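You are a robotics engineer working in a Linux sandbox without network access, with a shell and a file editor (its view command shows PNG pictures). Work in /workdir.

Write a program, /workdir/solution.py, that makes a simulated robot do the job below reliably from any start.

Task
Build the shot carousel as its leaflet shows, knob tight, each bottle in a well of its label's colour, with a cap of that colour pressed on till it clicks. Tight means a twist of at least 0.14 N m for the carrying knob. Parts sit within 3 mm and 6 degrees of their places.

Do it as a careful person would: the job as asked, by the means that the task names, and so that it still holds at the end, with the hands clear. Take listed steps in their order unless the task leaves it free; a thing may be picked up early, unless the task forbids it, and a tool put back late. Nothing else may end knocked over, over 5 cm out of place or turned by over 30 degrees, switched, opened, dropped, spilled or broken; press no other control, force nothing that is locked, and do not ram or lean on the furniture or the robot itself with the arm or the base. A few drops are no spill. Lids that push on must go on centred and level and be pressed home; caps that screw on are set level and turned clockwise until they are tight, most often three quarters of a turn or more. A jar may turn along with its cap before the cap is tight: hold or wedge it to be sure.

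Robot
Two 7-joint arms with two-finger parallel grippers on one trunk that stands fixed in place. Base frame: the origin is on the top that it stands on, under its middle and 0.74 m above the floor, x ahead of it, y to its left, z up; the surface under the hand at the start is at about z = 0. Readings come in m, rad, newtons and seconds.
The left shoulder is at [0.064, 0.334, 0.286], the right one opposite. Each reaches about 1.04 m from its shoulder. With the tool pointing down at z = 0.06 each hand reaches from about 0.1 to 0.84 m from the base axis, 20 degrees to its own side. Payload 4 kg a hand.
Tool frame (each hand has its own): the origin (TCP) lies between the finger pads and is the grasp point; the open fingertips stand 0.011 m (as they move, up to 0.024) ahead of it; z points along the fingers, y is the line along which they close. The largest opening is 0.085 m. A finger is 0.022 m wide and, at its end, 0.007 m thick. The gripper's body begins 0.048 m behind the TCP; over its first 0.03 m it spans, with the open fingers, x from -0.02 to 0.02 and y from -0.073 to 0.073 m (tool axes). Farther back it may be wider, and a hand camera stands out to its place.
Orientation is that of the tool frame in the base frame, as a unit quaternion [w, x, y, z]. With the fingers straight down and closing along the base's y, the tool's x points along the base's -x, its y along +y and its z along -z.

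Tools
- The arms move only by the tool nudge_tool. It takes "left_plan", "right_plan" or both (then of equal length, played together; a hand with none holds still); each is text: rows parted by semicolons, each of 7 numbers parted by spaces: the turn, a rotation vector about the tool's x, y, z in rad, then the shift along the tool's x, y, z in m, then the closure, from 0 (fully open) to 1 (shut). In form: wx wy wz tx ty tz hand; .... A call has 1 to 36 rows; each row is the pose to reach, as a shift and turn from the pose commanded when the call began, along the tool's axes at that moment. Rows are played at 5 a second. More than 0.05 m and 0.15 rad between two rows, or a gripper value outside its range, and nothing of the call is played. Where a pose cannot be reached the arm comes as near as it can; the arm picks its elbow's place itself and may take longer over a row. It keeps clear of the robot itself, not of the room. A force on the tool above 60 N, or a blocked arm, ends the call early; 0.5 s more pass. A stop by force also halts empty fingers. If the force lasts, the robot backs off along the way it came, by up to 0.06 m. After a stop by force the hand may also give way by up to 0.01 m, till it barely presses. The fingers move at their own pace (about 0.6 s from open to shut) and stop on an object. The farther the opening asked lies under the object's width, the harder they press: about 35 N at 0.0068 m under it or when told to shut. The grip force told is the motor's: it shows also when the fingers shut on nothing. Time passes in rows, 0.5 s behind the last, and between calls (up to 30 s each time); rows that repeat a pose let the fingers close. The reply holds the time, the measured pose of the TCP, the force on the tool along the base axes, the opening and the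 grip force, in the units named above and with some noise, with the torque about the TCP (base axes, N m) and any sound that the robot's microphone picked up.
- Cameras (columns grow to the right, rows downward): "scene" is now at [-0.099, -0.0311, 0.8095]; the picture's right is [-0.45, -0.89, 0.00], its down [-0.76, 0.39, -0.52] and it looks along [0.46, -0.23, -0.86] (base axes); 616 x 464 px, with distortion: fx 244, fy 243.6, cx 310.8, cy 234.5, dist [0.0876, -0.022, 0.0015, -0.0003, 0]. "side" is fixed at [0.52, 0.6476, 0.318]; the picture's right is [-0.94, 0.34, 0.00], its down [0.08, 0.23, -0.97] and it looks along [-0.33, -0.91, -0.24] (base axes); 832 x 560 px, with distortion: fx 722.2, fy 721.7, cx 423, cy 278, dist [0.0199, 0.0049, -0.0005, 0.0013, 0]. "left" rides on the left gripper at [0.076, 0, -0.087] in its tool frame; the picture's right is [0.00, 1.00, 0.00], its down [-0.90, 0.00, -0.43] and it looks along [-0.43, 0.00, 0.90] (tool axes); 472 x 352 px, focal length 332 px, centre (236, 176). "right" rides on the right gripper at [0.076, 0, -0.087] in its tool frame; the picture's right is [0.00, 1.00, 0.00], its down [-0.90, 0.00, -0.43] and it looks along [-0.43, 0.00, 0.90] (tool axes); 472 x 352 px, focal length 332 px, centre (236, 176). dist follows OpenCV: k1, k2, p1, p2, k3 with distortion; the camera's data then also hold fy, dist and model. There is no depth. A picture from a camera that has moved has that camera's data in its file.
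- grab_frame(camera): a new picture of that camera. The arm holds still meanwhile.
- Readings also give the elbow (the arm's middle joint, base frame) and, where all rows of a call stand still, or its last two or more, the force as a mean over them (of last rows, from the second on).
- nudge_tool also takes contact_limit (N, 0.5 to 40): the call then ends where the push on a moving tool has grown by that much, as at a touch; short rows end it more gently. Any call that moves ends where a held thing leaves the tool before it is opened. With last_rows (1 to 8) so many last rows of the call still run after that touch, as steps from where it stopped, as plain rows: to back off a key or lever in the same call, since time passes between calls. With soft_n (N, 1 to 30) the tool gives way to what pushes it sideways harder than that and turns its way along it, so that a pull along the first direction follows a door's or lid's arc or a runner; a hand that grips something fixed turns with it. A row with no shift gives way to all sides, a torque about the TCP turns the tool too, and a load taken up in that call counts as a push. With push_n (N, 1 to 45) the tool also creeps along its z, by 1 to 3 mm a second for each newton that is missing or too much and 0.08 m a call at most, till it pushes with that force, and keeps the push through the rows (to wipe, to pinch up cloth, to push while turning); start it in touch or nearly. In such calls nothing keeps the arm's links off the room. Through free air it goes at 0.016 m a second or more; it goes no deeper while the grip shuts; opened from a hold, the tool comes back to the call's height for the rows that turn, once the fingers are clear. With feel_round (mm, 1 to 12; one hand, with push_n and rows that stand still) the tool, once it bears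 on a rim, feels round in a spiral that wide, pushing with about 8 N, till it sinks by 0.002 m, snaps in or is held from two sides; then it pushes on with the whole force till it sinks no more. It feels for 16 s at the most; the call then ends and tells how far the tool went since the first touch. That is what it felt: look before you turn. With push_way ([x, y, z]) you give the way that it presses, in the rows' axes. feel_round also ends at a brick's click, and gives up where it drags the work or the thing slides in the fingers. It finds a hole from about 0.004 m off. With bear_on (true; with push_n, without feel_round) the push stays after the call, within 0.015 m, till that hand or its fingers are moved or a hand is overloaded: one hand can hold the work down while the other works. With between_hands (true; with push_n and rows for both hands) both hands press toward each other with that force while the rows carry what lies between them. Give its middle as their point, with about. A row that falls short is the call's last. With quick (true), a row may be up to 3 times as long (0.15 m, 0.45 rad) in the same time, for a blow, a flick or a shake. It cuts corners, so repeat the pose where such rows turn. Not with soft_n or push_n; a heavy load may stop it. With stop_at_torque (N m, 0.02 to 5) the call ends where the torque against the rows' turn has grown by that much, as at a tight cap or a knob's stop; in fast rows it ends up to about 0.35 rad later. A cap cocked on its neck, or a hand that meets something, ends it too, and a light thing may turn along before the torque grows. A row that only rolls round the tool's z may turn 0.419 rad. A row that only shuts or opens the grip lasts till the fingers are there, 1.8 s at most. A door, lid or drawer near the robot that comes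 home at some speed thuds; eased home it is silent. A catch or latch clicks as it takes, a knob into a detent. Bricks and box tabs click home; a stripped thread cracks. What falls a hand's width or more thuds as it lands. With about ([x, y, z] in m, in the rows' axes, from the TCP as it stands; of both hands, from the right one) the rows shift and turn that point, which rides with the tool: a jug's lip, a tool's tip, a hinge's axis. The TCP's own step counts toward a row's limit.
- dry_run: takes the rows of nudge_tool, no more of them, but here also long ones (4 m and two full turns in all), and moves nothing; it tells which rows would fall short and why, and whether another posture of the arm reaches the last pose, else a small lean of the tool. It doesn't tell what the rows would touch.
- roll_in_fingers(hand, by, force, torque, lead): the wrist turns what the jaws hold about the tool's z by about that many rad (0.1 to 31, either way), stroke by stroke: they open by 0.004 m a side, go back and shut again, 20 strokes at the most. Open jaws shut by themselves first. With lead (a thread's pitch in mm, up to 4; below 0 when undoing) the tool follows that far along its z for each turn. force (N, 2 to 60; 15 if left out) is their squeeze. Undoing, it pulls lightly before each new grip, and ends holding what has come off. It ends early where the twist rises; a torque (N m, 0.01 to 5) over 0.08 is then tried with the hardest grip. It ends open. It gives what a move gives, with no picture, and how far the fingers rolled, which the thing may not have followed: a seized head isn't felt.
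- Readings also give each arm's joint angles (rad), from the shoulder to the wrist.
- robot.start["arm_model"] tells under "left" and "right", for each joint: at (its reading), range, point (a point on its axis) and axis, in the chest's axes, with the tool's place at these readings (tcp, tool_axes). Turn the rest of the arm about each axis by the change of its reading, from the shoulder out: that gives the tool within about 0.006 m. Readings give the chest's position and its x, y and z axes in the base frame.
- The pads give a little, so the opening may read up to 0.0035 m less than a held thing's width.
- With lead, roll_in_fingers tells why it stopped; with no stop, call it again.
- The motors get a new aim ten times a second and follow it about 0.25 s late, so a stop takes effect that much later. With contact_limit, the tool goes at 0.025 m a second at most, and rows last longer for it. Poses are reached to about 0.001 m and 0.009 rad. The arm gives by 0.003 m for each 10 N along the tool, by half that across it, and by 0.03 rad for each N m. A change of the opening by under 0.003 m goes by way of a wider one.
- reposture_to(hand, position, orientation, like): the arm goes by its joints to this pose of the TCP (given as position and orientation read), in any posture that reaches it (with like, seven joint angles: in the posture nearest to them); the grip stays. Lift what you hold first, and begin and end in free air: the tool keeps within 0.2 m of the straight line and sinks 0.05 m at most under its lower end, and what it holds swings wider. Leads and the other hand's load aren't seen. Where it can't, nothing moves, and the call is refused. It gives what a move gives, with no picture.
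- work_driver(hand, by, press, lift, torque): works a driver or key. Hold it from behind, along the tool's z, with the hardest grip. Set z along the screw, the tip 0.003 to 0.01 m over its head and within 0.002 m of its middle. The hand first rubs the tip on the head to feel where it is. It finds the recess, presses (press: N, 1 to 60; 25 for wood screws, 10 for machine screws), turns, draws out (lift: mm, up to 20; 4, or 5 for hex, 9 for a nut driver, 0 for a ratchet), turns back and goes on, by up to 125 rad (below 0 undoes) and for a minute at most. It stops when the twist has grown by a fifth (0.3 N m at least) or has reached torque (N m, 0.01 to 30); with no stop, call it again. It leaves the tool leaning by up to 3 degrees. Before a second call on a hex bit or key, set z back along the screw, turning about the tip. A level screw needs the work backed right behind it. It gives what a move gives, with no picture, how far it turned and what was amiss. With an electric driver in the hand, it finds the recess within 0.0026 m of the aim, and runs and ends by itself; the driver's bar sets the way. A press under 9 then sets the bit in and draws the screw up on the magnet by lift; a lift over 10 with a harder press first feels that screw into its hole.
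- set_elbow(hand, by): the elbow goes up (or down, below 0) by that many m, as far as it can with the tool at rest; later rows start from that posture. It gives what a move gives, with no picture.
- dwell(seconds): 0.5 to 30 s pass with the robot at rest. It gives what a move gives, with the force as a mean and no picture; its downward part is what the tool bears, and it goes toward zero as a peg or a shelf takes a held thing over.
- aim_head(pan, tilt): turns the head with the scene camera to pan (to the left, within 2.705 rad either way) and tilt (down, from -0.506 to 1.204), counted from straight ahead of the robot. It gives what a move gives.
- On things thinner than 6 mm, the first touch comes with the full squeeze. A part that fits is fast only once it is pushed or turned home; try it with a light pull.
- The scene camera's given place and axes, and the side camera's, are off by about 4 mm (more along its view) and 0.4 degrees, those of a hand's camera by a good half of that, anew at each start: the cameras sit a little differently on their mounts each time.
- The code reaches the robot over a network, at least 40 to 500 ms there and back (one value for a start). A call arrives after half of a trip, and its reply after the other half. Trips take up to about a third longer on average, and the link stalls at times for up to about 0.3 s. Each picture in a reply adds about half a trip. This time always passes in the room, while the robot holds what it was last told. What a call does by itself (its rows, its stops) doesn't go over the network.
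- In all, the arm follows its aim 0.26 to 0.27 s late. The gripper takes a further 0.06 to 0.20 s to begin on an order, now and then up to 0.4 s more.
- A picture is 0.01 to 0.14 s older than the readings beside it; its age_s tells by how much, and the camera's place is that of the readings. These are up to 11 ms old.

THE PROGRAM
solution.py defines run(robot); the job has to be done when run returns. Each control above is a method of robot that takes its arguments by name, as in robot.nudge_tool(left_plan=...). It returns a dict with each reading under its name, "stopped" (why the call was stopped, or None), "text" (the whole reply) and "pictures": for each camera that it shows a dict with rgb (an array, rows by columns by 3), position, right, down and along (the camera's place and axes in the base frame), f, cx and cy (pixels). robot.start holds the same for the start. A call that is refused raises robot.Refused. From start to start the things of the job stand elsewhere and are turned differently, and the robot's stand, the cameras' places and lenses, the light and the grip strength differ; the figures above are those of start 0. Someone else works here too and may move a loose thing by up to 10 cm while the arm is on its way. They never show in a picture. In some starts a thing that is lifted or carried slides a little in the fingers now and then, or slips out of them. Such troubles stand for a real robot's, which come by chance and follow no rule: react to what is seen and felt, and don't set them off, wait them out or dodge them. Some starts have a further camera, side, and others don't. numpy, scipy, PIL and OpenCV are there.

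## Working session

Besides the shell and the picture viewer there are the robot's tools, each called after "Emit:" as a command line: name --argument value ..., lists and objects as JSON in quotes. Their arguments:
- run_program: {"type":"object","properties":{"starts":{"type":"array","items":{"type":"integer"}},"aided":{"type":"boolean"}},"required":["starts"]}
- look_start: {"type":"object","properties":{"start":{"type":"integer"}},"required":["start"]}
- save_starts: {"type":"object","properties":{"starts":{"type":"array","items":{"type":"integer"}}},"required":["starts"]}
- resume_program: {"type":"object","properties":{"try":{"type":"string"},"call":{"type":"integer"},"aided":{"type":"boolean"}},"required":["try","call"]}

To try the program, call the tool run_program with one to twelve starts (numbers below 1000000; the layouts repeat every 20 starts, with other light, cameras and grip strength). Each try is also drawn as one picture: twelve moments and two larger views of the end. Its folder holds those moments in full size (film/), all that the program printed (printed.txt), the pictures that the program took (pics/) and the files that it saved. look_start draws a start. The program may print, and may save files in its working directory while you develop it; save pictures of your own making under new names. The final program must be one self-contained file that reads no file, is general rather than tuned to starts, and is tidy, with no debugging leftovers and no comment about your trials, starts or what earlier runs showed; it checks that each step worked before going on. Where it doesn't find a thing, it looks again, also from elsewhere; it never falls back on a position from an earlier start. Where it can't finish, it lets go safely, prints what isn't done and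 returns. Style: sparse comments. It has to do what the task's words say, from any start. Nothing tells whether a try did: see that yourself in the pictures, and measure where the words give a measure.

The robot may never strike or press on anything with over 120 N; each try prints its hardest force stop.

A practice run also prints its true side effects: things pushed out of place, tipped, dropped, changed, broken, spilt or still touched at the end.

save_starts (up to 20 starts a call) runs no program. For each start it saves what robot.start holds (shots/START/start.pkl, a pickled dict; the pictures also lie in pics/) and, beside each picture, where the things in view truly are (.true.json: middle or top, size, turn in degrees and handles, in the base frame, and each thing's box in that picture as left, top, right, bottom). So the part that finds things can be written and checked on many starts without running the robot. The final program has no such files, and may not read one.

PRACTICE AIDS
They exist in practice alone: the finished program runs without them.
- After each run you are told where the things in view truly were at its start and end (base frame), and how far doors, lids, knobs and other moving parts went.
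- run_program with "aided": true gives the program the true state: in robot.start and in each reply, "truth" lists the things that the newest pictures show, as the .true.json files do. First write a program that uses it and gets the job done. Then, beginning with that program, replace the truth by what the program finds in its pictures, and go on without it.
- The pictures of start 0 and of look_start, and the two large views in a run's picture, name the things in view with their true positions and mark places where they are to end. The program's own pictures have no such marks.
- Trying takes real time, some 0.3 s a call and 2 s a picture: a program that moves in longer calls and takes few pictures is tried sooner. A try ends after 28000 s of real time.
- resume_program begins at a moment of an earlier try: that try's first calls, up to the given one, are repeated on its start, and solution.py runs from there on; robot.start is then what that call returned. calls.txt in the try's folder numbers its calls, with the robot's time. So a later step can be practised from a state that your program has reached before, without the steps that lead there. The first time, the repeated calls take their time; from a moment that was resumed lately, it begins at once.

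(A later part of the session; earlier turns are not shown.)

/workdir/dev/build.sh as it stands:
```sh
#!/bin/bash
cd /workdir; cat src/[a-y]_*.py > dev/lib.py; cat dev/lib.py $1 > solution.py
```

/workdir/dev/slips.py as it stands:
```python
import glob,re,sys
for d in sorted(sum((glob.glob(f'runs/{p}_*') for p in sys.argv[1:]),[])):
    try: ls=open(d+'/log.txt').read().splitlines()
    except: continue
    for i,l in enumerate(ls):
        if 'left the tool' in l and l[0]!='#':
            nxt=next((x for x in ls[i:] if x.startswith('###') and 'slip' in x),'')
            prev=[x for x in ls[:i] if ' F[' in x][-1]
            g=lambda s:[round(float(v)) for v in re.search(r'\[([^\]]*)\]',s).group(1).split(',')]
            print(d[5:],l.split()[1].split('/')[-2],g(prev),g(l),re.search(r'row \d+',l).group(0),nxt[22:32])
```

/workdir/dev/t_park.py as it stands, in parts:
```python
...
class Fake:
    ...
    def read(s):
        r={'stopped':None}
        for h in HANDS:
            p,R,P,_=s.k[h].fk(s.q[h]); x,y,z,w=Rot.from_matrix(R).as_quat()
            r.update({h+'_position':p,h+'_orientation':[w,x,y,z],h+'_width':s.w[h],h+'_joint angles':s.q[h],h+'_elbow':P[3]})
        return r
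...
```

```bash
cd /workdir && time dev/py dev/t_plan.py 2>&1 | tail -30
```

```text
0: be:l tu:l sl:l kn:l(1.6,2.1) gi:r gi:r gi:r-0.2 gi:r0.6>s1 gi:l tu:r tu:r-0.2 tu:r0.6>s1 tu:l gr:l gr:r gr:l-0.2 gr:r0.6>s1 gr:l-0.2 or:r or:r-0.2 or:r>s1 or:l-0.2 26s sim 573 rp10 x0 ref3
1: be:r tu:r>s1 tu:r-0.2 sl:r kn:l(1.8,1.9) gi:l gi:l gi:r gi:r tu:r tu:r tu:r gr:r gr:r gr:l gr:l or:l or:l or:r-0.2 9s sim 416 rp4 x0 ref0
2: be:l tu:l sl:l gi:l gi:r gi:r gi:r tu:r tu:r tu:l0.2 gr:l gr:r gr:r or:r or:r 9s sim 329 rp3 x0 ref3
3: be:r kn:r>s1 sl:r>s1 tu:l sl:r kn:r(2.0,1.7) gi:r gi:r gi:l gi:l-0.2 tu:l tu:r tu:r gr:r gr:l gr:l gr:l-0.4>s1 gr:l or:l or:r or:l0.2 12s sim 466 rp3 x0 ref0
4: be:l tu:l sl:l gi:l gi:l gi:r gi:r tu:r tu:r tu:r-0.2 gr:r gr:r gr:l or:l or:r 8s sim 333 rp4 x0 ref0
5: be:r tu:r-0.2 sl:r kn:r(1.7,2.0) gi:r gi:r gi:r gi:r tu:r tu:r tu:r gr:r gr:r gr:r-0.2 gr:r0.2 or:r or:l or:l-0.2 8s sim 370 rp3 x0 ref0
6: be:r gr:r>s1 tu:r sl:r gi:r gi:r gi:l gi:l-0.4 tu:l tu:r tu:r gr:r gr:r gr:r-0.4 or:l or:l0.6>s1 or:l 13s sim 365 rp2 x0 ref0
7: be:r tu:r sl:r gi:r gi:r gi:r-0.2 gi:r0.4 tu:r tu:r tu:r gr:l gr:l-0.2 gr:r-0.2 or:l or:l0.2 10s sim 329 rp2 x0 ref0
8: be:l or:r>s1 tu:r sl:r kn:r(1.4,2.3) gi:r gi:r gi:r gi:r-0.2 tu:r tu:r tu:r-0.2 gr:r gr:l gr:l gr:r-0.2 or:r or:r or:r 8s sim 406 rp3 x0 ref0
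9: be:l or:l>s1 tu:l sl:l gi:l gi:l gi:r gi:r tu:r tu:r tu:l gr:l gr:l-0.2 gr:l0.2 or:l or:l 9s sim 337 rp3 x0 ref0
10: be:r gr:r>s1 tu:r sl:r gi:r gi:r gi:r gi:r tu:r tu:r tu:l gr:l gr:l gr:r or:r or:r 8s sim 332 rp3 x0 ref2
11: be:r tu:l sl:r gi:r gi:r gi:r gi:r-0.2 tu:r tu:r tu:l-0.2 gr:l gr:l gr:r or:l or:r0.6>s1 or:l 12s sim 339 rp0 x0 ref0
12: be:r tu:r>s1 kn:r>s1 tu:r sl:l kn:r(1.7,2.0) gi:r gi:r gi:l gi:l0.2 tu:l tu:r tu:r-0.2 gr:r gr:r gr:r gr:r-0.2 or:r or:l or:r-0.2 10s sim 454 rp4 x0 ref1
13: be:r sl:r>s1 tu:r sl:r gi:r gi:r gi:r gi:r tu:r tu:r tu:r gr:l gr:l-0.2 gr:r-0.2 or:r or:l-0.2 10s sim 325 rp0 x0 ref0
14: be:l tu:l>s1 tu:r-0.2 sl:r kn:r(1.8,1.9) gi:r gi:r gi:l0.2 gi:r0.6>s1 gi:r tu:r tu:r tu:r gr:r gr:r gr:r gr:l0.2 or:l or:l-0.2 or:l-0.4 11s sim 468 rp9 x0 ref1
15: be:r kn:r>s1 tu:r sl:r kn:r(1.6,2.1) gi:r gi:r gi:r gi:r0.4 tu:r tu:r tu:r0.4 gr:r gr:r gr:r-0.2 gr:r0.2 or:r or:r or:r0.2 8s sim 396 rp1 x0 ref0
16: be:r gi:r>s1 tu:r-0.2 sl:r kn:l-0.2>s1 kn:l(1.3,2.4) gi:l gi:r gi:r gi:l0.4 tu:l tu:r tu:r gr:r gr:l gr:r-0.4 gr:l0.4 or:l or:l or:r-0.2 12s sim 477 rp7 x0 ref4
17: be:r tu:r sl:l gi:l gi:r gi:r gi:r tu:r tu:l tu:r-0.2 gr:r gr:l gr:r0.8>s1 gr:l or:r or:r0.6>s1 or:l 16s sim 398 rp3 x0 ref2
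18: be:r tu:r sl:r kn:r(1.8,1.9) gi:r gi:r gi:l gi:r0.4 tu:r tu:l tu:r0.4 gr:l gr:l-0.2 gr:l-0.2 gr:r-0.2 or:r or:r or:r 8s sim 382 rp0 x0 ref0
19: be:l gi:r>s1 or:r>s1 tu:r-0.2 sl:r gi:r gi:r gi:r gi:r-0.2 tu:r tu:r tu:r0.6>s1 tu:r gr:r gr:r gr:l or:l or:l 11s sim 362 rp1 x0 ref0
real	1m55.595s
user	3m39.796s
sys	0m0.279s
```

```bash
cd /workdir && dev/build.sh dev/rec_job.py && cat dev/rec_job.py && python3 -c "import ast;ast.parse(open('solution.py').read())" && cp -r src /tmp/src029 && df -h /workdir | tail -1
```

```text
import pickle as _pk,time as _tm,sys as _sys
class _Rec:
    def __init__(s,robot):
        s._r=robot; s.start=robot.start; s.Refused=robot.Refused; s.last=robot.start; s.n=0; s.f=open('log.txt','w')
    def __getattr__(s,name):
        f=getattr(s._r,name)
        def g(**k):
            fr=_sys._getframe(1); st=[]; b=None
            while fr:
                n=fr.f_code.co_name
                if isinstance(fr.f_locals.get('self'),Builder): b=fr.f_locals['self']
                if n not in ('call','play','follow','add'): st.append(n)
                fr=fr.f_back
            s.n+=1
            try: r=f(**k)
            except Exception as e:
                s.f.write(f'{s.n} {name} REFUSED {e} {k}\n'); s.f.flush(); raise
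            h=k.get('hand') or ('left' if 'left_plan' in k else 'right' if 'right_plan' in k else b.hand)
            o=f"{s.n} {'/'.join(st[::-1][-4:])}"
            if 'left_position' in r:
                s.last=r
                if name!='dwell': s.f.write(f"{o} t{r['t']:.0f} {h[0]} {(np.array(r[h+'_position'])*1000).round(1).tolist()} E{(np.array(r[h+'_elbow'][:2])*1000).round().astype(int).tolist()} F{r[h+'_force']} Tz{r[h+'_wrist_torque'][2]} w{r[h+'_width']*1000:.1f} {r.get('heard') or ''} {(r['stopped'] or '').split('; the commanded')[0]}\n")
            if name=='dry_run' and 'short' in r['text']: s.f.write(f"{o} {r['text']}\n")
            if name=='grab_frame':
                T=lambda p:(p.kind.name,p.p,p.axes)
                _pk.dump({**s.last,**r,'state':dict(loose=[(T(p),n) for p,n in b.world.loose.items()],built=[T(p) for p in b.world.built],held=b.held and T(b.held),mounts=b.world.mounts,room=b.space.room and vars(b.space.room),where=o,origin=b.taken and T(b.taken.part),knob=(b.knob_turned,b.knob_tight),closure=b.arms.closure)},open(f'g{s.n:04d}.pkl','wb'))
                s.f.write(f"{o} PIC held={b.held and (b.held.kind.name,(b.held.p*1000).round(1).tolist(),round(float(b.held.axes[0,2]),3))}\n")
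            s.f.flush()
            return r
        return g
_run=run
_print=print
def run(robot):
    global print
    t0=_tm.time(); rec=_Rec(robot)
    def print(*a):
        if 'Trying' not in a[0] and 'DROP' not in a[0]: _print(f'[{rec.n}]',*a)
        rec.f.write('### '+' '.join(map(str,a))+'\n')
    _run(rec); _print('real',round(_tm.time()-t0),'cpu',round(_tm.process_time()))
/dev/vda        252G  6.8G   75G   9% /
```

Emit:
run_program --starts '[100,101,102,103,104,105,106,107,108,109]'

```text
start 100: the program ran to its end; ended at 1185 s after 625 calls; force stops 0; side effects: none; picture: runs/029_start100/film.png
truly, at the start (base frame, m): carousel foot middle [0.183, -0.168, 0.075], turned -153.0 degrees; bearing ring middle [0.48, -0.055, 0.006], turned -89.0 degrees; day turntable middle [0.229, 0.09, 0.027], turned -10.0 degrees; ginger shot bottle middle [0.398, -0.432, 0.042], turned -9.0 degrees; turmeric shot bottle middle [0.337, -0.184, 0.042], turned 149.0 degrees; ginger shot bottle middle [0.25, -0.455, 0.042], turned -113.0 degrees; turmeric shot bottle middle [0.087, -0.451, 0.042], turned -149.0 degrees; ginger shot bottle middle [0.429, -0.18, 0.042], turned 27.0 degrees; turmeric shot bottle middle [0.491, -0.319, 0.042], turned -154.0 degrees; ginger shot bottle middle [0.151, -0.308, 0.042], turned -160.0 degrees; column sleeve middle [0.348, -0.117, 0.025], turned -57.0 degrees; green shot cap middle [0.451, -0.12, 0.009], turned -96.0 degrees; orange shot cap middle [0.46, -0.26, 0.009], turned -10.0 degrees; green shot cap middle [0.237, -0.315, 0.009], turned -148.0 degrees; orange shot cap middle [0.325, -0.466, 0.009], turned -107.0 degrees; green shot cap middle [0.187, -0.381, 0.009], turned -34.0 degrees
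truly, at the end (base frame, m): carousel foot middle [0.183, -0.168, 0.075], turned -153.0 degrees; bearing ring middle [0.183, -0.168, 0.026], turned -136.0 degrees; day turntable middle [0.183, -0.168, 0.059], turned -40.0 degrees; ginger shot bottle middle [0.24, -0.141, 0.08], turned 54.0 degrees; turmeric shot bottle middle [0.198, -0.107, 0.08], turned -163.0 degrees; ginger shot bottle middle [0.196, -0.231, 0.08], turned -20.0 degrees; turmeric shot bottle middle [0.119, -0.167, 0.08], turned 122.0 degrees; ginger shot bottle middle [0.144, -0.119, 0.08], turned 120.0 degrees; turmeric shot bottle middle [0.24, -0.196, 0.08], turned -150.0 degrees; ginger shot bottle middle [0.143, -0.216, 0.08], turned -97.0 degrees; column sleeve middle [0.183, -0.168, 0.111], turned -70.0 degrees; green shot cap middle [0.24, -0.141, 0.116], turned -74.0 degrees; orange shot cap middle [0.24, -0.196, 0.116], turned -8.0 degrees; green shot cap middle [0.196, -0.231, 0.116], turned -145.0 degrees; orange shot cap middle [0.119, -0.167, 0.116], turned -62.0 degrees; green shot cap middle [0.143, -0.216, 0.116], turned 30.0 degrees
[625] The carousel is built.
real 1600 cpu 63

start 101: the program ran to its end; ended at 1078 s after 549 calls; force stops 0; side effects: none; picture: runs/029_start101/film.png
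truly, at the start (base frame, m): carousel foot middle [0.299, 0.115, 0.075], turned -86.0 degrees; bearing ring middle [0.436, 0.169, 0.006], turned -80.0 degrees; day turntable middle [0.244, 0.337, 0.027], turned -81.0 degrees; ginger shot bottle middle [0.127, 0.097, 0.042], turned 143.0 degrees; turmeric shot bottle middle [0.115, -0.07, 0.042], turned 89.0 degrees; ginger shot bottle middle [0.28, -0.139, 0.042], turned -79.0 degrees; turmeric shot bottle middle [0.326, -0.013, 0.042], turned 80.0 degrees; ginger shot bottle middle [0.442, -0.27, 0.042], turned 31.0 degrees; turmeric shot bottle middle [0.521, -0.19, 0.042], turned 45.0 degrees; ginger shot bottle middle [0.32, -0.323, 0.042], turned -90.0 degrees; column sleeve middle [0.447, -0.182, 0.025], turned 141.0 degrees; green shot cap middle [0.131, -0.169, 0.009], turned 114.0 degrees; orange shot cap middle [0.361, -0.1, 0.009], turned -173.0 degrees; green shot cap middle [0.211, -0.142, 0.009], turned 35.0 degrees; orange shot cap middle [0.17, 0.014, 0.009], turned 57.0 degrees; green shot cap middle [0.235, -0.057, 0.009], turned 30.0 degrees
truly, at the end (base frame, m): carousel foot middle [0.299, 0.115, 0.075], turned -86.0 degrees; bearing ring middle [0.299, 0.115, 0.026], turned -116.0 degrees; day turntable middle [0.298, 0.115, 0.059], turned -93.0 degrees; ginger shot bottle middle [0.235, 0.119, 0.08], turned 158.0 degrees; turmeric shot bottle middle [0.309, 0.052, 0.08], turned 74.0 degrees; ginger shot bottle middle [0.354, 0.085, 0.08], turned -79.0 degrees; turmeric shot bottle middle [0.261, 0.167, 0.08], turned 80.0 degrees; ginger shot bottle middle [0.315, 0.176, 0.08], turned 91.0 degrees; turmeric shot bottle middle [0.357, 0.14, 0.08], turned 76.0 degrees; ginger shot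 bottle middle [0.255, 0.068, 0.08], turned -14.0 degrees; column sleeve middle [0.298, 0.115, 0.111], turned 171.0 degrees; green shot cap middle [0.255, 0.068, 0.116], turned 99.0 degrees; orange shot cap middle [0.261, 0.167, 0.116], turned -165.0 degrees; green shot cap middle [0.354, 0.085, 0.116], turned 64.0 degrees; orange shot cap middle [0.309, 0.052, 0.116], turned -2.0 degrees; green shot cap middle [0.235, 0.119, 0.116], turned 45.0 degrees
[549] The carousel is built.
real 1451 cpu 55

start 102: the program ran to its end; ended at 922 s after 519 calls; force stops 0; side effects: none; picture: runs/029_start102/film.png
truly, at the start (base frame, m): carousel foot middle [0.328, 0.07, 0.075], turned -87.0 degrees; bearing ring middle [0.466, 0.292, 0.006], turned -99.0 degrees; day turntable middle [0.309, 0.273, 0.027], turned -90.0 degrees; ginger shot bottle middle [0.382, -0.277, 0.042], turned 89.0 degrees; turmeric shot bottle middle [0.079, -0.208, 0.042], turned 108.0 degrees; ginger shot bottle middle [0.297, -0.21, 0.042], turned 82.0 degrees; turmeric shot bottle middle [0.369, -0.136, 0.042], turned -170.0 degrees; ginger shot bottle middle [0.331, -0.067, 0.042], turned 159.0 degrees; turmeric shot bottle middle [0.572, -0.313, 0.042], turned -157.0 degrees; ginger shot bottle middle [0.446, -0.208, 0.042], turned -161.0 degrees; column sleeve middle [0.453, 0.153, 0.025], turned 80.0 degrees; green shot cap middle [0.602, -0.227, 0.009], turned 105.0 degrees; orange shot cap middle [0.23, -0.069, 0.009], turned -58.0 degrees; green shot cap middle [0.393, -0.377, 0.009], turned 68.0 degrees; orange shot cap middle [0.192, -0.015, 0.009], turned -92.0 degrees; green shot cap middle [0.214, -0.197, 0.009], turned -179.0 degrees
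truly, at the end (base frame, m): carousel foot middle [0.328, 0.07, 0.075], turned -88.0 degrees; bearing ring middle [0.327, 0.07, 0.026], turned -139.0 degrees; day turntable middle [0.327, 0.07, 0.059], turned -130.0 degrees; ginger shot bottle middle [0.377, 0.108, 0.08], turned 138.0 degrees; turmeric shot bottle middle [0.33, 0.132, 0.08], turned 67.0 degrees; ginger shot bottle middle [0.264, 0.058, 0.08], turned 83.0 degrees; turmeric shot bottle middle [0.298, 0.015, 0.08], turned 165.0 degrees; ginger shot bottle middle [0.352, 0.013, 0.08], turned 128.0 degrees; turmeric shot bottle middle [0.388, 0.055, 0.08], turned -125.0 degrees; ginger shot bottle middle [0.279, 0.11, 0.08], turned -37.0 degrees; column sleeve middle [0.327, 0.07, 0.111], turned 44.0 degrees; green shot cap middle [0.279, 0.11, 0.116], turned -102.0 degrees; orange shot cap middle [0.298, 0.015, 0.116], turned -85.0 degrees; green shot cap middle [0.377, 0.108, 0.116], turned 130.0 degrees; orange shot cap middle [0.388, 0.055, 0.116], turned -152.0 degrees; green shot cap middle [0.264, 0.058, 0.116], turned -145.0 degrees
[519] The carousel is built.
real 1307 cpu 51

start 103: the program ran to its end; ended at 1037 s after 592 calls; force stops 0; side effects: none; picture: runs/029_start103/film.png
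truly, at the start (base frame, m): carousel foot middle [0.35, 0.069, 0.075], turned -95.0 degrees; bearing ring middle [0.475, 0.185, 0.006], turned -90.0 degrees; day turntable middle [0.321, 0.297, 0.027], turned -89.0 degrees; ginger shot bottle middle [0.175, 0.02, 0.042], turned -171.0 degrees; turmeric shot bottle middle [0.307, -0.331, 0.042], turned 72.0 degrees; ginger shot bottle middle [0.25, -0.202, 0.042], turned 79.0 degrees; turmeric shot bottle middle [0.421, -0.235, 0.042], turned 171.0 degrees; ginger shot bottle middle [0.153, -0.118, 0.042], turned 95.0 degrees; turmeric shot bottle middle [0.417, -0.086, 0.042], turned -24.0 degrees; ginger shot bottle middle [0.428, -0.371, 0.042], turned -110.0 degrees; column sleeve middle [0.36, -0.056, 0.025], turned 0.0 degrees; green shot cap middle [0.249, -0.129, 0.009], turned -73.0 degrees; orange shot cap middle [0.416, -0.165, 0.009], turned 122.0 degrees; green shot cap middle [0.357, -0.151, 0.009], turned 87.0 degrees; orange shot cap middle [0.086, -0.208, 0.009], turned 30.0 degrees; green shot cap middle [0.153, -0.203, 0.009], turned -99.0 degrees
truly, at the end (base frame, m): carousel foot middle [0.35, 0.069, 0.075], turned -95.0 degrees; bearing ring middle [0.35, 0.07, 0.026], turned -90.0 degrees; day turntable middle [0.349, 0.069, 0.059], turned -120.0 degrees; ginger shot bottle middle [0.294, 0.1, 0.08], turned -172.0 degrees; turmeric shot bottle middle [0.412, 0.066, 0.08], turned 101.0 degrees; ginger shot bottle middle [0.29, 0.046, 0.08], turned 154.0 degrees; turmeric shot bottle middle [0.339, 0.132, 0.08], turned -115.0 degrees; ginger shot bottle middle [0.392, 0.115, 0.08], turned -160.0 degrees; turmeric shot bottle middle [0.331, 0.009, 0.08], turned -11.0 degrees; ginger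 shot bottle middle [0.385, 0.018, 0.08], turned -36.0 degrees; column sleeve middle [0.349, 0.069, 0.111], turned 16.0 degrees; green shot cap middle [0.385, 0.018, 0.116], turned -43.0 degrees; orange shot cap middle [0.339, 0.132, 0.116], turned 153.0 degrees; green shot cap middle [0.29, 0.046, 0.116], turned 117.0 degrees; orange shot cap middle [0.412, 0.066, 0.116], turned -105.0 degrees; green shot cap middle [0.294, 0.1, 0.116], turned -86.0 degrees
[592] The carousel is built.
real 1447 cpu 66

start 104: the program ran to its end; ended at 924 s after 510 calls; force stops 0; side effects: none; picture: runs/029_start104/film.png
truly, at the start (base frame, m): carousel foot middle [0.322, 0.088, 0.075], turned -93.0 degrees; bearing ring middle [0.496, 0.266, 0.006], turned -93.0 degrees; day turntable middle [0.328, 0.337, 0.027], turned -84.0 degrees; ginger shot bottle middle [0.418, -0.16, 0.042], turned 110.0 degrees; turmeric shot bottle middle [0.219, -0.05, 0.042], turned -90.0 degrees; ginger shot bottle middle [0.154, -0.08, 0.042], turned 57.0 degrees; turmeric shot bottle middle [0.575, -0.231, 0.042], turned -139.0 degrees; ginger shot bottle middle [0.325, -0.102, 0.042], turned -95.0 degrees; turmeric shot bottle middle [0.24, -0.211, 0.042], turned -71.0 degrees; ginger shot bottle middle [0.32, -0.173, 0.042], turned 32.0 degrees; column sleeve middle [0.452, 0.149, 0.025], turned 42.0 degrees; green shot cap middle [0.434, -0.245, 0.009], turned 63.0 degrees; orange shot cap middle [0.153, 0.143, 0.009], turned -33.0 degrees; green shot cap middle [0.084, -0.167, 0.009], turned 27.0 degrees; orange shot cap middle [0.482, -0.116, 0.009], turned -84.0 degrees; green shot cap middle [0.554, -0.16, 0.009], turned -34.0 degrees
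truly, at the end (base frame, m): carousel foot middle [0.323, 0.088, 0.075], turned -93.0 degrees; bearing ring middle [0.323, 0.088, 0.026], turned -14.0 degrees; day turntable middle [0.322, 0.087, 0.059], turned -111.0 degrees; ginger shot bottle middle [0.357, 0.14, 0.08], turned 138.0 degrees; turmeric shot bottle middle [0.313, 0.025, 0.08], turned -89.0 degrees; ginger shot bottle middle [0.262, 0.111, 0.08], turned 89.0 degrees; turmeric shot bottle middle [0.385, 0.093, 0.08], turned -123.0 degrees; ginger shot bottle middle [0.365, 0.041, 0.08], turned -93.0 degrees; turmeric shot bottle middle [0.303, 0.149, 0.08], turned -129.0 degrees; ginger shot bottle middle [0.268, 0.056, 0.08], turned 63.0 degrees; column sleeve middle [0.322, 0.087, 0.111], turned 20.0 degrees; green shot cap middle [0.365, 0.041, 0.116], turned 95.0 degrees; orange shot cap middle [0.313, 0.025, 0.116], turned 13.0 degrees; green shot cap middle [0.268, 0.056, 0.116], turned 41.0 degrees; orange shot cap middle [0.303, 0.149, 0.116], turned -38.0 degrees; green shot cap middle [0.357, 0.14, 0.116], turned -34.0 degrees
[510] The carousel is built.
real 1314 cpu 51

start 105: the program ran to its end; ended at 941 s after 551 calls; force stops 0; side effects: none; picture: runs/029_start105/film.png
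truly, at the start (base frame, m): carousel foot middle [0.341, 0.072, 0.075], turned 87.0 degrees; bearing ring middle [0.468, 0.113, 0.006], turned 83.0 degrees; day turntable middle [0.301, 0.292, 0.027], turned -6.0 degrees; ginger shot bottle middle [0.297, -0.059, 0.042], turned 15.0 degrees; turmeric shot bottle middle [0.185, 0.045, 0.042], turned 21.0 degrees; ginger shot bottle middle [0.069, -0.067, 0.042], turned 147.0 degrees; turmeric shot bottle middle [0.412, -0.271, 0.042], turned 1.0 degrees; ginger shot bottle middle [0.654, -0.159, 0.042], turned -29.0 degrees; turmeric shot bottle middle [0.475, -0.012, 0.042], turned 19.0 degrees; ginger shot bottle middle [0.489, -0.077, 0.042], turned 57.0 degrees; column sleeve middle [0.366, -0.108, 0.025], turned 66.0 degrees; green shot cap middle [0.341, -0.165, 0.009], turned 147.0 degrees; orange shot cap middle [0.426, -0.168, 0.009], turned -40.0 degrees; green shot cap middle [0.224, -0.02, 0.009], turned 126.0 degrees; orange shot cap middle [0.193, -0.111, 0.009], turned 118.0 degrees; green shot cap middle [0.337, -0.23, 0.009], turned -57.0 degrees
truly, at the end (base frame, m): carousel foot middle [0.345, 0.072, 0.075], turned 84.0 degrees; bearing ring middle [0.345, 0.072, 0.026], turned 70.0 degrees; day turntable middle [0.344, 0.072, 0.059], turned -23.0 degrees; ginger shot bottle middle [0.321, 0.013, 0.08], turned 13.0 degrees; turmeric shot bottle middle [0.342, 0.136, 0.08], turned 21.0 degrees; ginger shot bottle middle [0.294, 0.109, 0.08], turned 163.0 degrees; turmeric shot bottle middle [0.407, 0.06, 0.08], turned 121.0 degrees; ginger shot bottle middle [0.375, 0.016, 0.08], turned 60.0 degrees; turmeric shot bottle middle [0.285, 0.054, 0.08], turned 62.0 degrees; ginger shot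 bottle middle [0.393, 0.114, 0.08], turned 57.0 degrees; column sleeve middle [0.345, 0.072, 0.111], turned 73.0 degrees; green shot cap middle [0.321, 0.013, 0.116], turned 148.0 degrees; orange shot cap middle [0.285, 0.054, 0.116], turned -9.0 degrees; green shot cap middle [0.294, 0.109, 0.116], turned 53.0 degrees; orange shot cap middle [0.407, 0.06, 0.116], turned 136.0 degrees; green shot cap middle [0.393, 0.114, 0.116], turned -85.0 degrees
[551] The carousel is built.
real 1346 cpu 62

start 106: the program ran to its end; ended at 1109 s after 600 calls; force stops 0; side effects: none; picture: runs/029_start106/film.png
truly, at the start (base frame, m): carousel foot middle [0.299, 0.051, 0.075], turned -95.0 degrees; bearing ring middle [0.477, 0.193, 0.006], turned -103.0 degrees; day turntable middle [0.296, 0.284, 0.027], turned -104.0 degrees; ginger shot bottle middle [0.146, 0.081, 0.042], turned 66.0 degrees; turmeric shot bottle middle [0.366, -0.188, 0.042], turned 34.0 degrees; ginger shot bottle middle [0.233, -0.32, 0.042], turned -115.0 degrees; turmeric shot bottle middle [0.412, -0.121, 0.042], turned -15.0 degrees; ginger shot bottle middle [0.491, -0.05, 0.042], turned 155.0 degrees; turmeric shot bottle middle [0.596, -0.258, 0.042], turned -113.0 degrees; ginger shot bottle middle [0.251, -0.191, 0.042], turned 54.0 degrees; column sleeve middle [0.444, 0.02, 0.025], turned 173.0 degrees; green shot cap middle [0.28, -0.069, 0.009], turned 80.0 degrees; orange shot cap middle [0.17, -0.33, 0.009], turned -113.0 degrees; green shot cap middle [0.392, -0.342, 0.009], turned -41.0 degrees; orange shot cap middle [0.216, -0.093, 0.009], turned -77.0 degrees; green shot cap middle [0.114, -0.025, 0.009], turned -159.0 degrees
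truly, at the end (base frame, m): carousel foot middle [0.299, 0.051, 0.075], turned -95.0 degrees; bearing ring middle [0.299, 0.051, 0.026], turned -153.0 degrees; day turntable middle [0.298, 0.051, 0.059], turned -120.0 degrees; ginger shot bottle middle [0.243, 0.082, 0.08], turned 67.0 degrees; turmeric shot bottle middle [0.28, -0.008, 0.08], turned 49.0 degrees; ginger shot bottle middle [0.24, 0.029, 0.08], turned -85.0 degrees; turmeric shot bottle middle [0.361, 0.047, 0.08], turned -29.0 degrees; ginger shot bottle middle [0.334, 0.0, 0.08], turned 170.0 degrees; turmeric shot bottle middle [0.288, 0.114, 0.08], turned -37.0 degrees; ginger shot bottle middle [0.341, 0.099, 0.08], turned 70.0 degrees; column sleeve middle [0.298, 0.051, 0.111], turned -172.0 degrees; green shot cap middle [0.243, 0.082, 0.116], turned 108.0 degrees; orange shot cap middle [0.361, 0.047, 0.116], turned -9.0 degrees; green shot cap middle [0.334, 0.0, 0.116], turned 34.0 degrees; orange shot cap middle [0.28, -0.008, 0.116], turned -62.0 degrees; green shot cap middle [0.24, 0.029, 0.116], turned -146.0 degrees
[600] The carousel is built.
real 1498 cpu 57

start 107: the program ran to its end; ended at 1090 s after 545 calls; force stops 0; side effects: none; picture: runs/029_start107/film.png
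truly, at the start (base frame, m): carousel foot middle [0.281, -0.048, 0.075], turned 6.0 degrees; bearing ring middle [0.391, 0.169, 0.006], turned 99.0 degrees; day turntable middle [0.219, 0.174, 0.027], turned -92.0 degrees; ginger shot bottle middle [0.277, -0.344, 0.042], turned 1.0 degrees; turmeric shot bottle middle [0.445, -0.453, 0.042], turned -34.0 degrees; ginger shot bottle middle [0.405, -0.234, 0.042], turned -40.0 degrees; turmeric shot bottle middle [0.39, -0.379, 0.042], turned -67.0 degrees; ginger shot bottle middle [0.409, -0.094, 0.042], turned -39.0 degrees; turmeric shot bottle middle [0.497, -0.114, 0.042], turned -68.0 degrees; ginger shot bottle middle [0.185, -0.378, 0.042], turned 26.0 degrees; column sleeve middle [0.41, -0.17, 0.025], turned 20.0 degrees; green shot cap middle [0.227, -0.182, 0.009], turned -109.0 degrees; orange shot cap middle [0.184, -0.301, 0.009], turned 176.0 degrees; green shot cap middle [0.259, -0.267, 0.009], turned 116.0 degrees; orange shot cap middle [0.127, -0.127, 0.009], turned -20.0 degrees; green shot cap middle [0.292, -0.437, 0.009], turned 137.0 degrees
truly, at the end (base frame, m): carousel foot middle [0.281, -0.048, 0.075], turned 6.0 degrees; bearing ring middle [0.282, -0.048, 0.026], turned 51.0 degrees; day turntable middle [0.281, -0.048, 0.059], turned -106.0 degrees; ginger shot bottle middle [0.328, -0.09, 0.08], turned -14.0 degrees; turmeric shot bottle middle [0.257, 0.011, 0.08], turned 131.0 degrees; ginger shot bottle middle [0.23, -0.083, 0.08], turned -25.0 degrees; turmeric shot bottle middle [0.342, -0.037, 0.08], turned -37.0 degrees; ginger shot bottle middle [0.313, 0.008, 0.08], turned -24.0 degrees; turmeric shot bottle middle [0.277, -0.11, 0.08], turned -54.0 degrees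; ginger shot bottle middle [0.221, -0.03, 0.08], turned 132.0 degrees; column sleeve middle [0.281, -0.048, 0.111], turned 38.0 degrees; green shot cap middle [0.328, -0.09, 0.116], turned -63.0 degrees; orange shot cap middle [0.342, -0.037, 0.116], turned 71.0 degrees; green shot cap middle [0.221, -0.03, 0.116], turned 89.0 degrees; orange shot cap middle [0.277, -0.11, 0.116], turned -36.0 degrees; green shot cap middle [0.313, 0.008, 0.116], turned -59.0 degrees
[545] The carousel is built.
real 1450 cpu 60

start 108: the program ran to its end; ended at 993 s after 532 calls; force stops 0; side effects: none; picture: runs/029_start108/film.png
truly, at the start (base frame, m): carousel foot middle [0.339, 0.049, 0.075], turned -87.0 degrees; bearing ring middle [0.484, 0.301, 0.006], turned -161.0 degrees; day turntable middle [0.279, 0.285, 0.027], turned 83.0 degrees; ginger shot bottle middle [0.487, 0.139, 0.042], turned 138.0 degrees; turmeric shot bottle middle [0.407, -0.21, 0.042], turned -14.0 degrees; ginger shot bottle middle [0.141, 0.042, 0.042], turned -13.0 degrees; turmeric shot bottle middle [0.277, -0.232, 0.042], turned 121.0 degrees; ginger shot bottle middle [0.5, -0.073, 0.042], turned -177.0 degrees; turmeric shot bottle middle [0.418, -0.306, 0.042], turned 153.0 degrees; ginger shot bottle middle [0.277, -0.37, 0.042], turned -179.0 degrees; column sleeve middle [0.49, -0.169, 0.025], turned -65.0 degrees; green shot cap middle [0.292, -0.141, 0.009], turned -26.0 degrees; orange shot cap middle [0.485, 0.06, 0.009], turned -167.0 degrees; green shot cap middle [0.159, -0.212, 0.009], turned 45.0 degrees; orange shot cap middle [0.388, -0.09, 0.009], turned -73.0 degrees; green shot cap middle [0.213, -0.048, 0.009], turned -132.0 degrees
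truly, at the end (base frame, m): carousel foot middle [0.339, 0.049, 0.075], turned -87.0 degrees; bearing ring middle [0.339, 0.049, 0.026], turned 154.0 degrees; day turntable middle [0.339, 0.049, 0.059], turned 68.0 degrees; ginger shot bottle middle [0.394, 0.081, 0.08], turned 109.0 degrees; turmeric shot bottle middle [0.357, -0.012, 0.08], turned -30.0 degrees; ginger shot bottle middle [0.295, 0.096, 0.08], turned 18.0 degrees; turmeric shot bottle middle [0.35, 0.111, 0.08], turned -88.0 degrees; ginger shot bottle middle [0.304, -0.002, 0.08], turned -162.0 degrees; turmeric shot bottle middle [0.275, 0.044, 0.08], turned -132.0 degrees; ginger shot bottle middle [0.398, 0.026, 0.08], turned 62.0 degrees; column sleeve middle [0.339, 0.049, 0.111], turned -40.0 degrees; green shot cap middle [0.398, 0.026, 0.116], turned -12.0 degrees; orange shot cap middle [0.35, 0.111, 0.116], turned -106.0 degrees; green shot cap middle [0.295, 0.096, 0.116], turned 45.0 degrees; orange shot cap middle [0.357, -0.012, 0.116], turned -73.0 degrees; green shot cap middle [0.304, -0.002, 0.116], turned -148.0 degrees
[532] The carousel is built.
real 1374 cpu 55

start 109: the program ran to its end; ended at 986 s after 544 calls; force stops 0; side effects: none; picture: runs/029_start109/film.png
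truly, at the start (base frame, m): carousel foot middle [0.32, 0.107, 0.075], turned -92.0 degrees; bearing ring middle [0.49, 0.279, 0.006], turned -92.0 degrees; day turntable middle [0.325, 0.351, 0.027], turned -89.0 degrees; ginger shot bottle middle [0.244, -0.031, 0.042], turned 156.0 degrees; turmeric shot bottle middle [0.382, -0.109, 0.042], turned -172.0 degrees; ginger shot bottle middle [0.298, -0.279, 0.042], turned -87.0 degrees; turmeric shot bottle middle [0.445, -0.196, 0.042], turned 68.0 degrees; ginger shot bottle middle [0.47, -0.094, 0.042], turned 146.0 degrees; turmeric shot bottle middle [0.23, -0.183, 0.042], turned 19.0 degrees; ginger shot bottle middle [0.559, -0.199, 0.042], turned 91.0 degrees; column sleeve middle [0.498, 0.095, 0.025], turned 40.0 degrees; green shot cap middle [0.275, -0.114, 0.009], turned 115.0 degrees; orange shot cap middle [0.309, -0.013, 0.009], turned 109.0 degrees; green shot cap middle [0.062, -0.207, 0.009], turned -48.0 degrees; orange shot cap middle [0.12, -0.12, 0.009], turned -94.0 degrees; green shot cap middle [0.23, -0.264, 0.009], turned 5.0 degrees
truly, at the end (base frame, m): carousel foot middle [0.32, 0.107, 0.075], turned -92.0 degrees; bearing ring middle [0.319, 0.107, 0.026], turned -138.0 degrees; day turntable middle [0.32, 0.107, 0.059], turned -135.0 degrees; ginger shot bottle middle [0.256, 0.1, 0.08], turned 155.0 degrees; turmeric shot bottle middle [0.286, 0.053, 0.08], turned 179.0 degrees; ginger shot bottle middle [0.372, 0.141, 0.08], turned -45.0 degrees; turmeric shot bottle middle [0.379, 0.087, 0.08], turned 82.0 degrees; ginger shot bottle middle [0.34, 0.048, 0.08], turned 117.0 degrees; turmeric shot bottle middle [0.327, 0.169, 0.08], turned 48.0 degrees; ginger shot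 bottle middle [0.275, 0.152, 0.08], turned 179.0 degrees; column sleeve middle [0.32, 0.107, 0.111], turned 36.0 degrees; green shot cap middle [0.34, 0.048, 0.116], turned 144.0 degrees; orange shot cap middle [0.286, 0.053, 0.116], turned 124.0 degrees; green shot cap middle [0.372, 0.141, 0.116], turned 72.0 degrees; orange shot cap middle [0.379, 0.087, 0.116], turned 11.0 degrees; green shot cap middle [0.275, 0.152, 0.116], turned 17.0 degrees
[544] The carousel is built.
real 1374 cpu 61
```

```bash
cd /workdir; dev/ev 029; python3 dev/slips.py 029; ls runs/029_start100 | grep -v '^g' ; ls runs/029_start100/film
```

```text
100: 462 fingers did not close on green cap; 625 The carousel is built
101: 522 something stands too near orange cap; 549 The carousel is built
102: 519 The carousel is built
103: 592 The carousel is built
104: 510 The carousel is built
105: 495 fingers did not close on orange cap; 551 The carousel is built
106: 474 green cap has slid too far in fingers; 600 The carousel is built
107: 545 The carousel is built
108: 532 The carousel is built
109: 323 turmeric slip; 544 The carousel is built
029_start109 pick [382, -109, 92] [382, -109, 188] row 7 turmeric b
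calls.txt
film
film.png
log.txt
pics
printed.txt
solution.py
00_0s.png
01_30s.png
02_87s.png
03_128s.png
04_183s.png
05_258s.png
06_409s.png
07_581s.png
08_720s.png
09_843s.png
10_1039s.png
11_1185s.png
```

View /workdir/runs/029_start105/film.png

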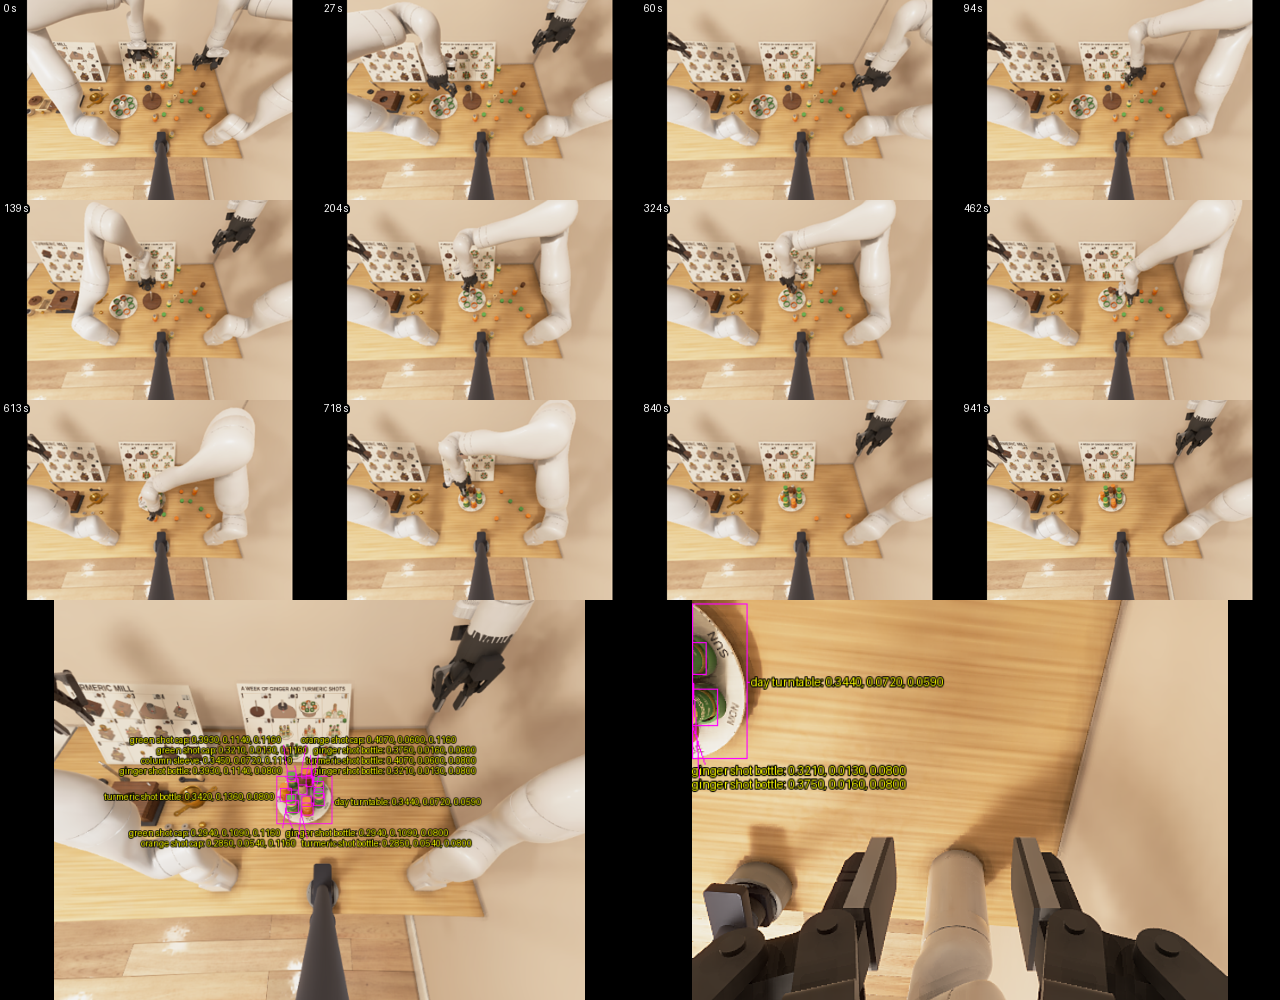

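```bash
cd /workdir && cat dev/mont.py; ls runs/029_start100/pics | tail -4; cat > dev/last.py <<'E'
import sys,glob,cv2,numpy as np
ims=[]
for d in sorted(glob.glob(f'/workdir/runs/{sys.argv[1]}_start*')):
    f=sorted(glob.glob(d+'/pics/*.png')+glob.glob(d+'/pics/*.jpg'))[-int(sys.argv[2]) if len(sys.argv)>2 else -1]
    im=cv2.resize(cv2.imread(f),(472,352)); cv2.putText(im,d.split('start')[-1],(5,20),0,.6,(255,0,0),2); ims.append(im)
while len(ims)%4: ims.append(ims[0]*0)
cv2.imwrite('/tmp/m.png',np.vstack([np.hstack(ims[i:i+4]) for i in range(0,len(ims),4)]))
E
python3 dev/last.py 029; for s in runs/029_start*; do echo $s snaps $(grep -c 'snap' $s/log.txt) $(grep 'tighten_knob/twist' $s/log.txt | tail -1 | cut -c1-170); done
```

```text
import sys,cv2,pickle,numpy as np
def load(f):
    if f.endswith('.pkl'):
        r=pickle.load(open(f,'rb')); return list(r['pictures'].values())[0]['rgb'][:,:,::-1].copy()
    return cv2.imread(f)
def mont(ims,cols=3,scale=1,out='/tmp/m.png'):
    h,w=ims[0].shape[:2]
    a=[cv2.resize(i,(int(w*scale),int(h*scale)),interpolation=cv2.INTER_CUBIC if scale>1 else cv2.INTER_AREA) for i in ims]
    while len(a)%cols:a.append(a[0]*0)
    cv2.imwrite(out,np.vstack([np.hstack(a[i:i+cols]) for i in range(0,len(a),cols)]))
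if __name__=='__main__':
    ims=[]
    for f in sys.argv[3:]:
        i=load(f); cv2.putText(i,f.split('/')[-1][:-4],(3,12),0,0.45,(255,0,255),1); ims.append(i)
    mont(ims,int(sys.argv[1]),float(sys.argv[2]))
670_right.json
670_right.png
678_right.json
678_right.png
runs/029_start100 snaps 7 232 advance/step/tighten_knob/twist t450 l [182.3, -168.2, 176.9] E[-15, 51] F[0.5, -0.3, 0.3] Tz-0.14 w34.5 stopped in row 24 (left hand): the torque grew by the amount
runs/029_start101 snaps 7 249 advance/step/tighten_knob/twist t511 l [298.1, 114.5, 178.7] E[11, 54] F[-0.5, 1.2, 0.3] Tz-0.08 w36.3 stopped in row 19 (left hand): the torque grew by the amount a
runs/029_start102 snaps 7 229 advance/step/tighten_knob/twist t420 l [327.6, 70.4, 176.4] E[25, 6] F[-0.4, 0.1, 0.2] Tz-0.12 w34.2 stopped in row 21 (left hand): the torque grew by the amount ask
runs/029_start103 snaps 7 271 advance/step/tighten_knob/twist t498 r [349.5, 69.5, 176.3] E[412, -237] F[-0.3, 0.0, -0.2] Tz-0.11 w34.7 stopped in row 25 (right hand): the torque grew by the amou
runs/029_start104 snaps 7 225 advance/step/tighten_knob/twist t420 l [322.6, 87.5, 176.8] E[26, 27] F[0.1, -0.4, -0.6] Tz-0.12 w35.7 stopped in row 20 (left hand): the torque grew by the amount a
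runs/029_start105 snaps 7 247 advance/step/tighten_knob/twist t445 r [344.4, 72.8, 177.7] E[404, -238] F[-0.3, -1.1, 0.0] Tz-0.19 w34.6 stopped in row 24 (right hand): the torque grew by the amou
runs/029_start106 snaps 7 243 advance/step/tighten_knob/twist t476 r [298.3, 51.4, 178.2] E[402, -245] F[0.0, 0.5, 0.6] Tz-0.02 w35.6 stopped in row 18 (right hand): the torque grew by the amount
runs/029_start107 snaps 7 244 advance/step/tighten_knob/twist t505 r [281.7, -48.2, 176.6] E[406, -333] F[0.1, -0.8, 0.8] Tz-0.15 w35.7 stopped in row 20 (right hand): the torque grew by the amou
runs/029_start108 snaps 7 240 advance/step/tighten_knob/twist t471 r [338.8, 49.1, 176.8] E[414, -254] F[-0.2, -0.5, 0.4] Tz-0.14 w34.7 stopped in row 23 (right hand): the torque grew by the amou
runs/029_start109 snaps 7 225 advance/step/tighten_knob/twist t436 l [320.3, 107.5, 176.5] E[30, 31] F[0.8, 0.4, 0.1] Tz-0.1 w36.2 stopped in row 18 (left hand): the torque grew by the amount ask
```

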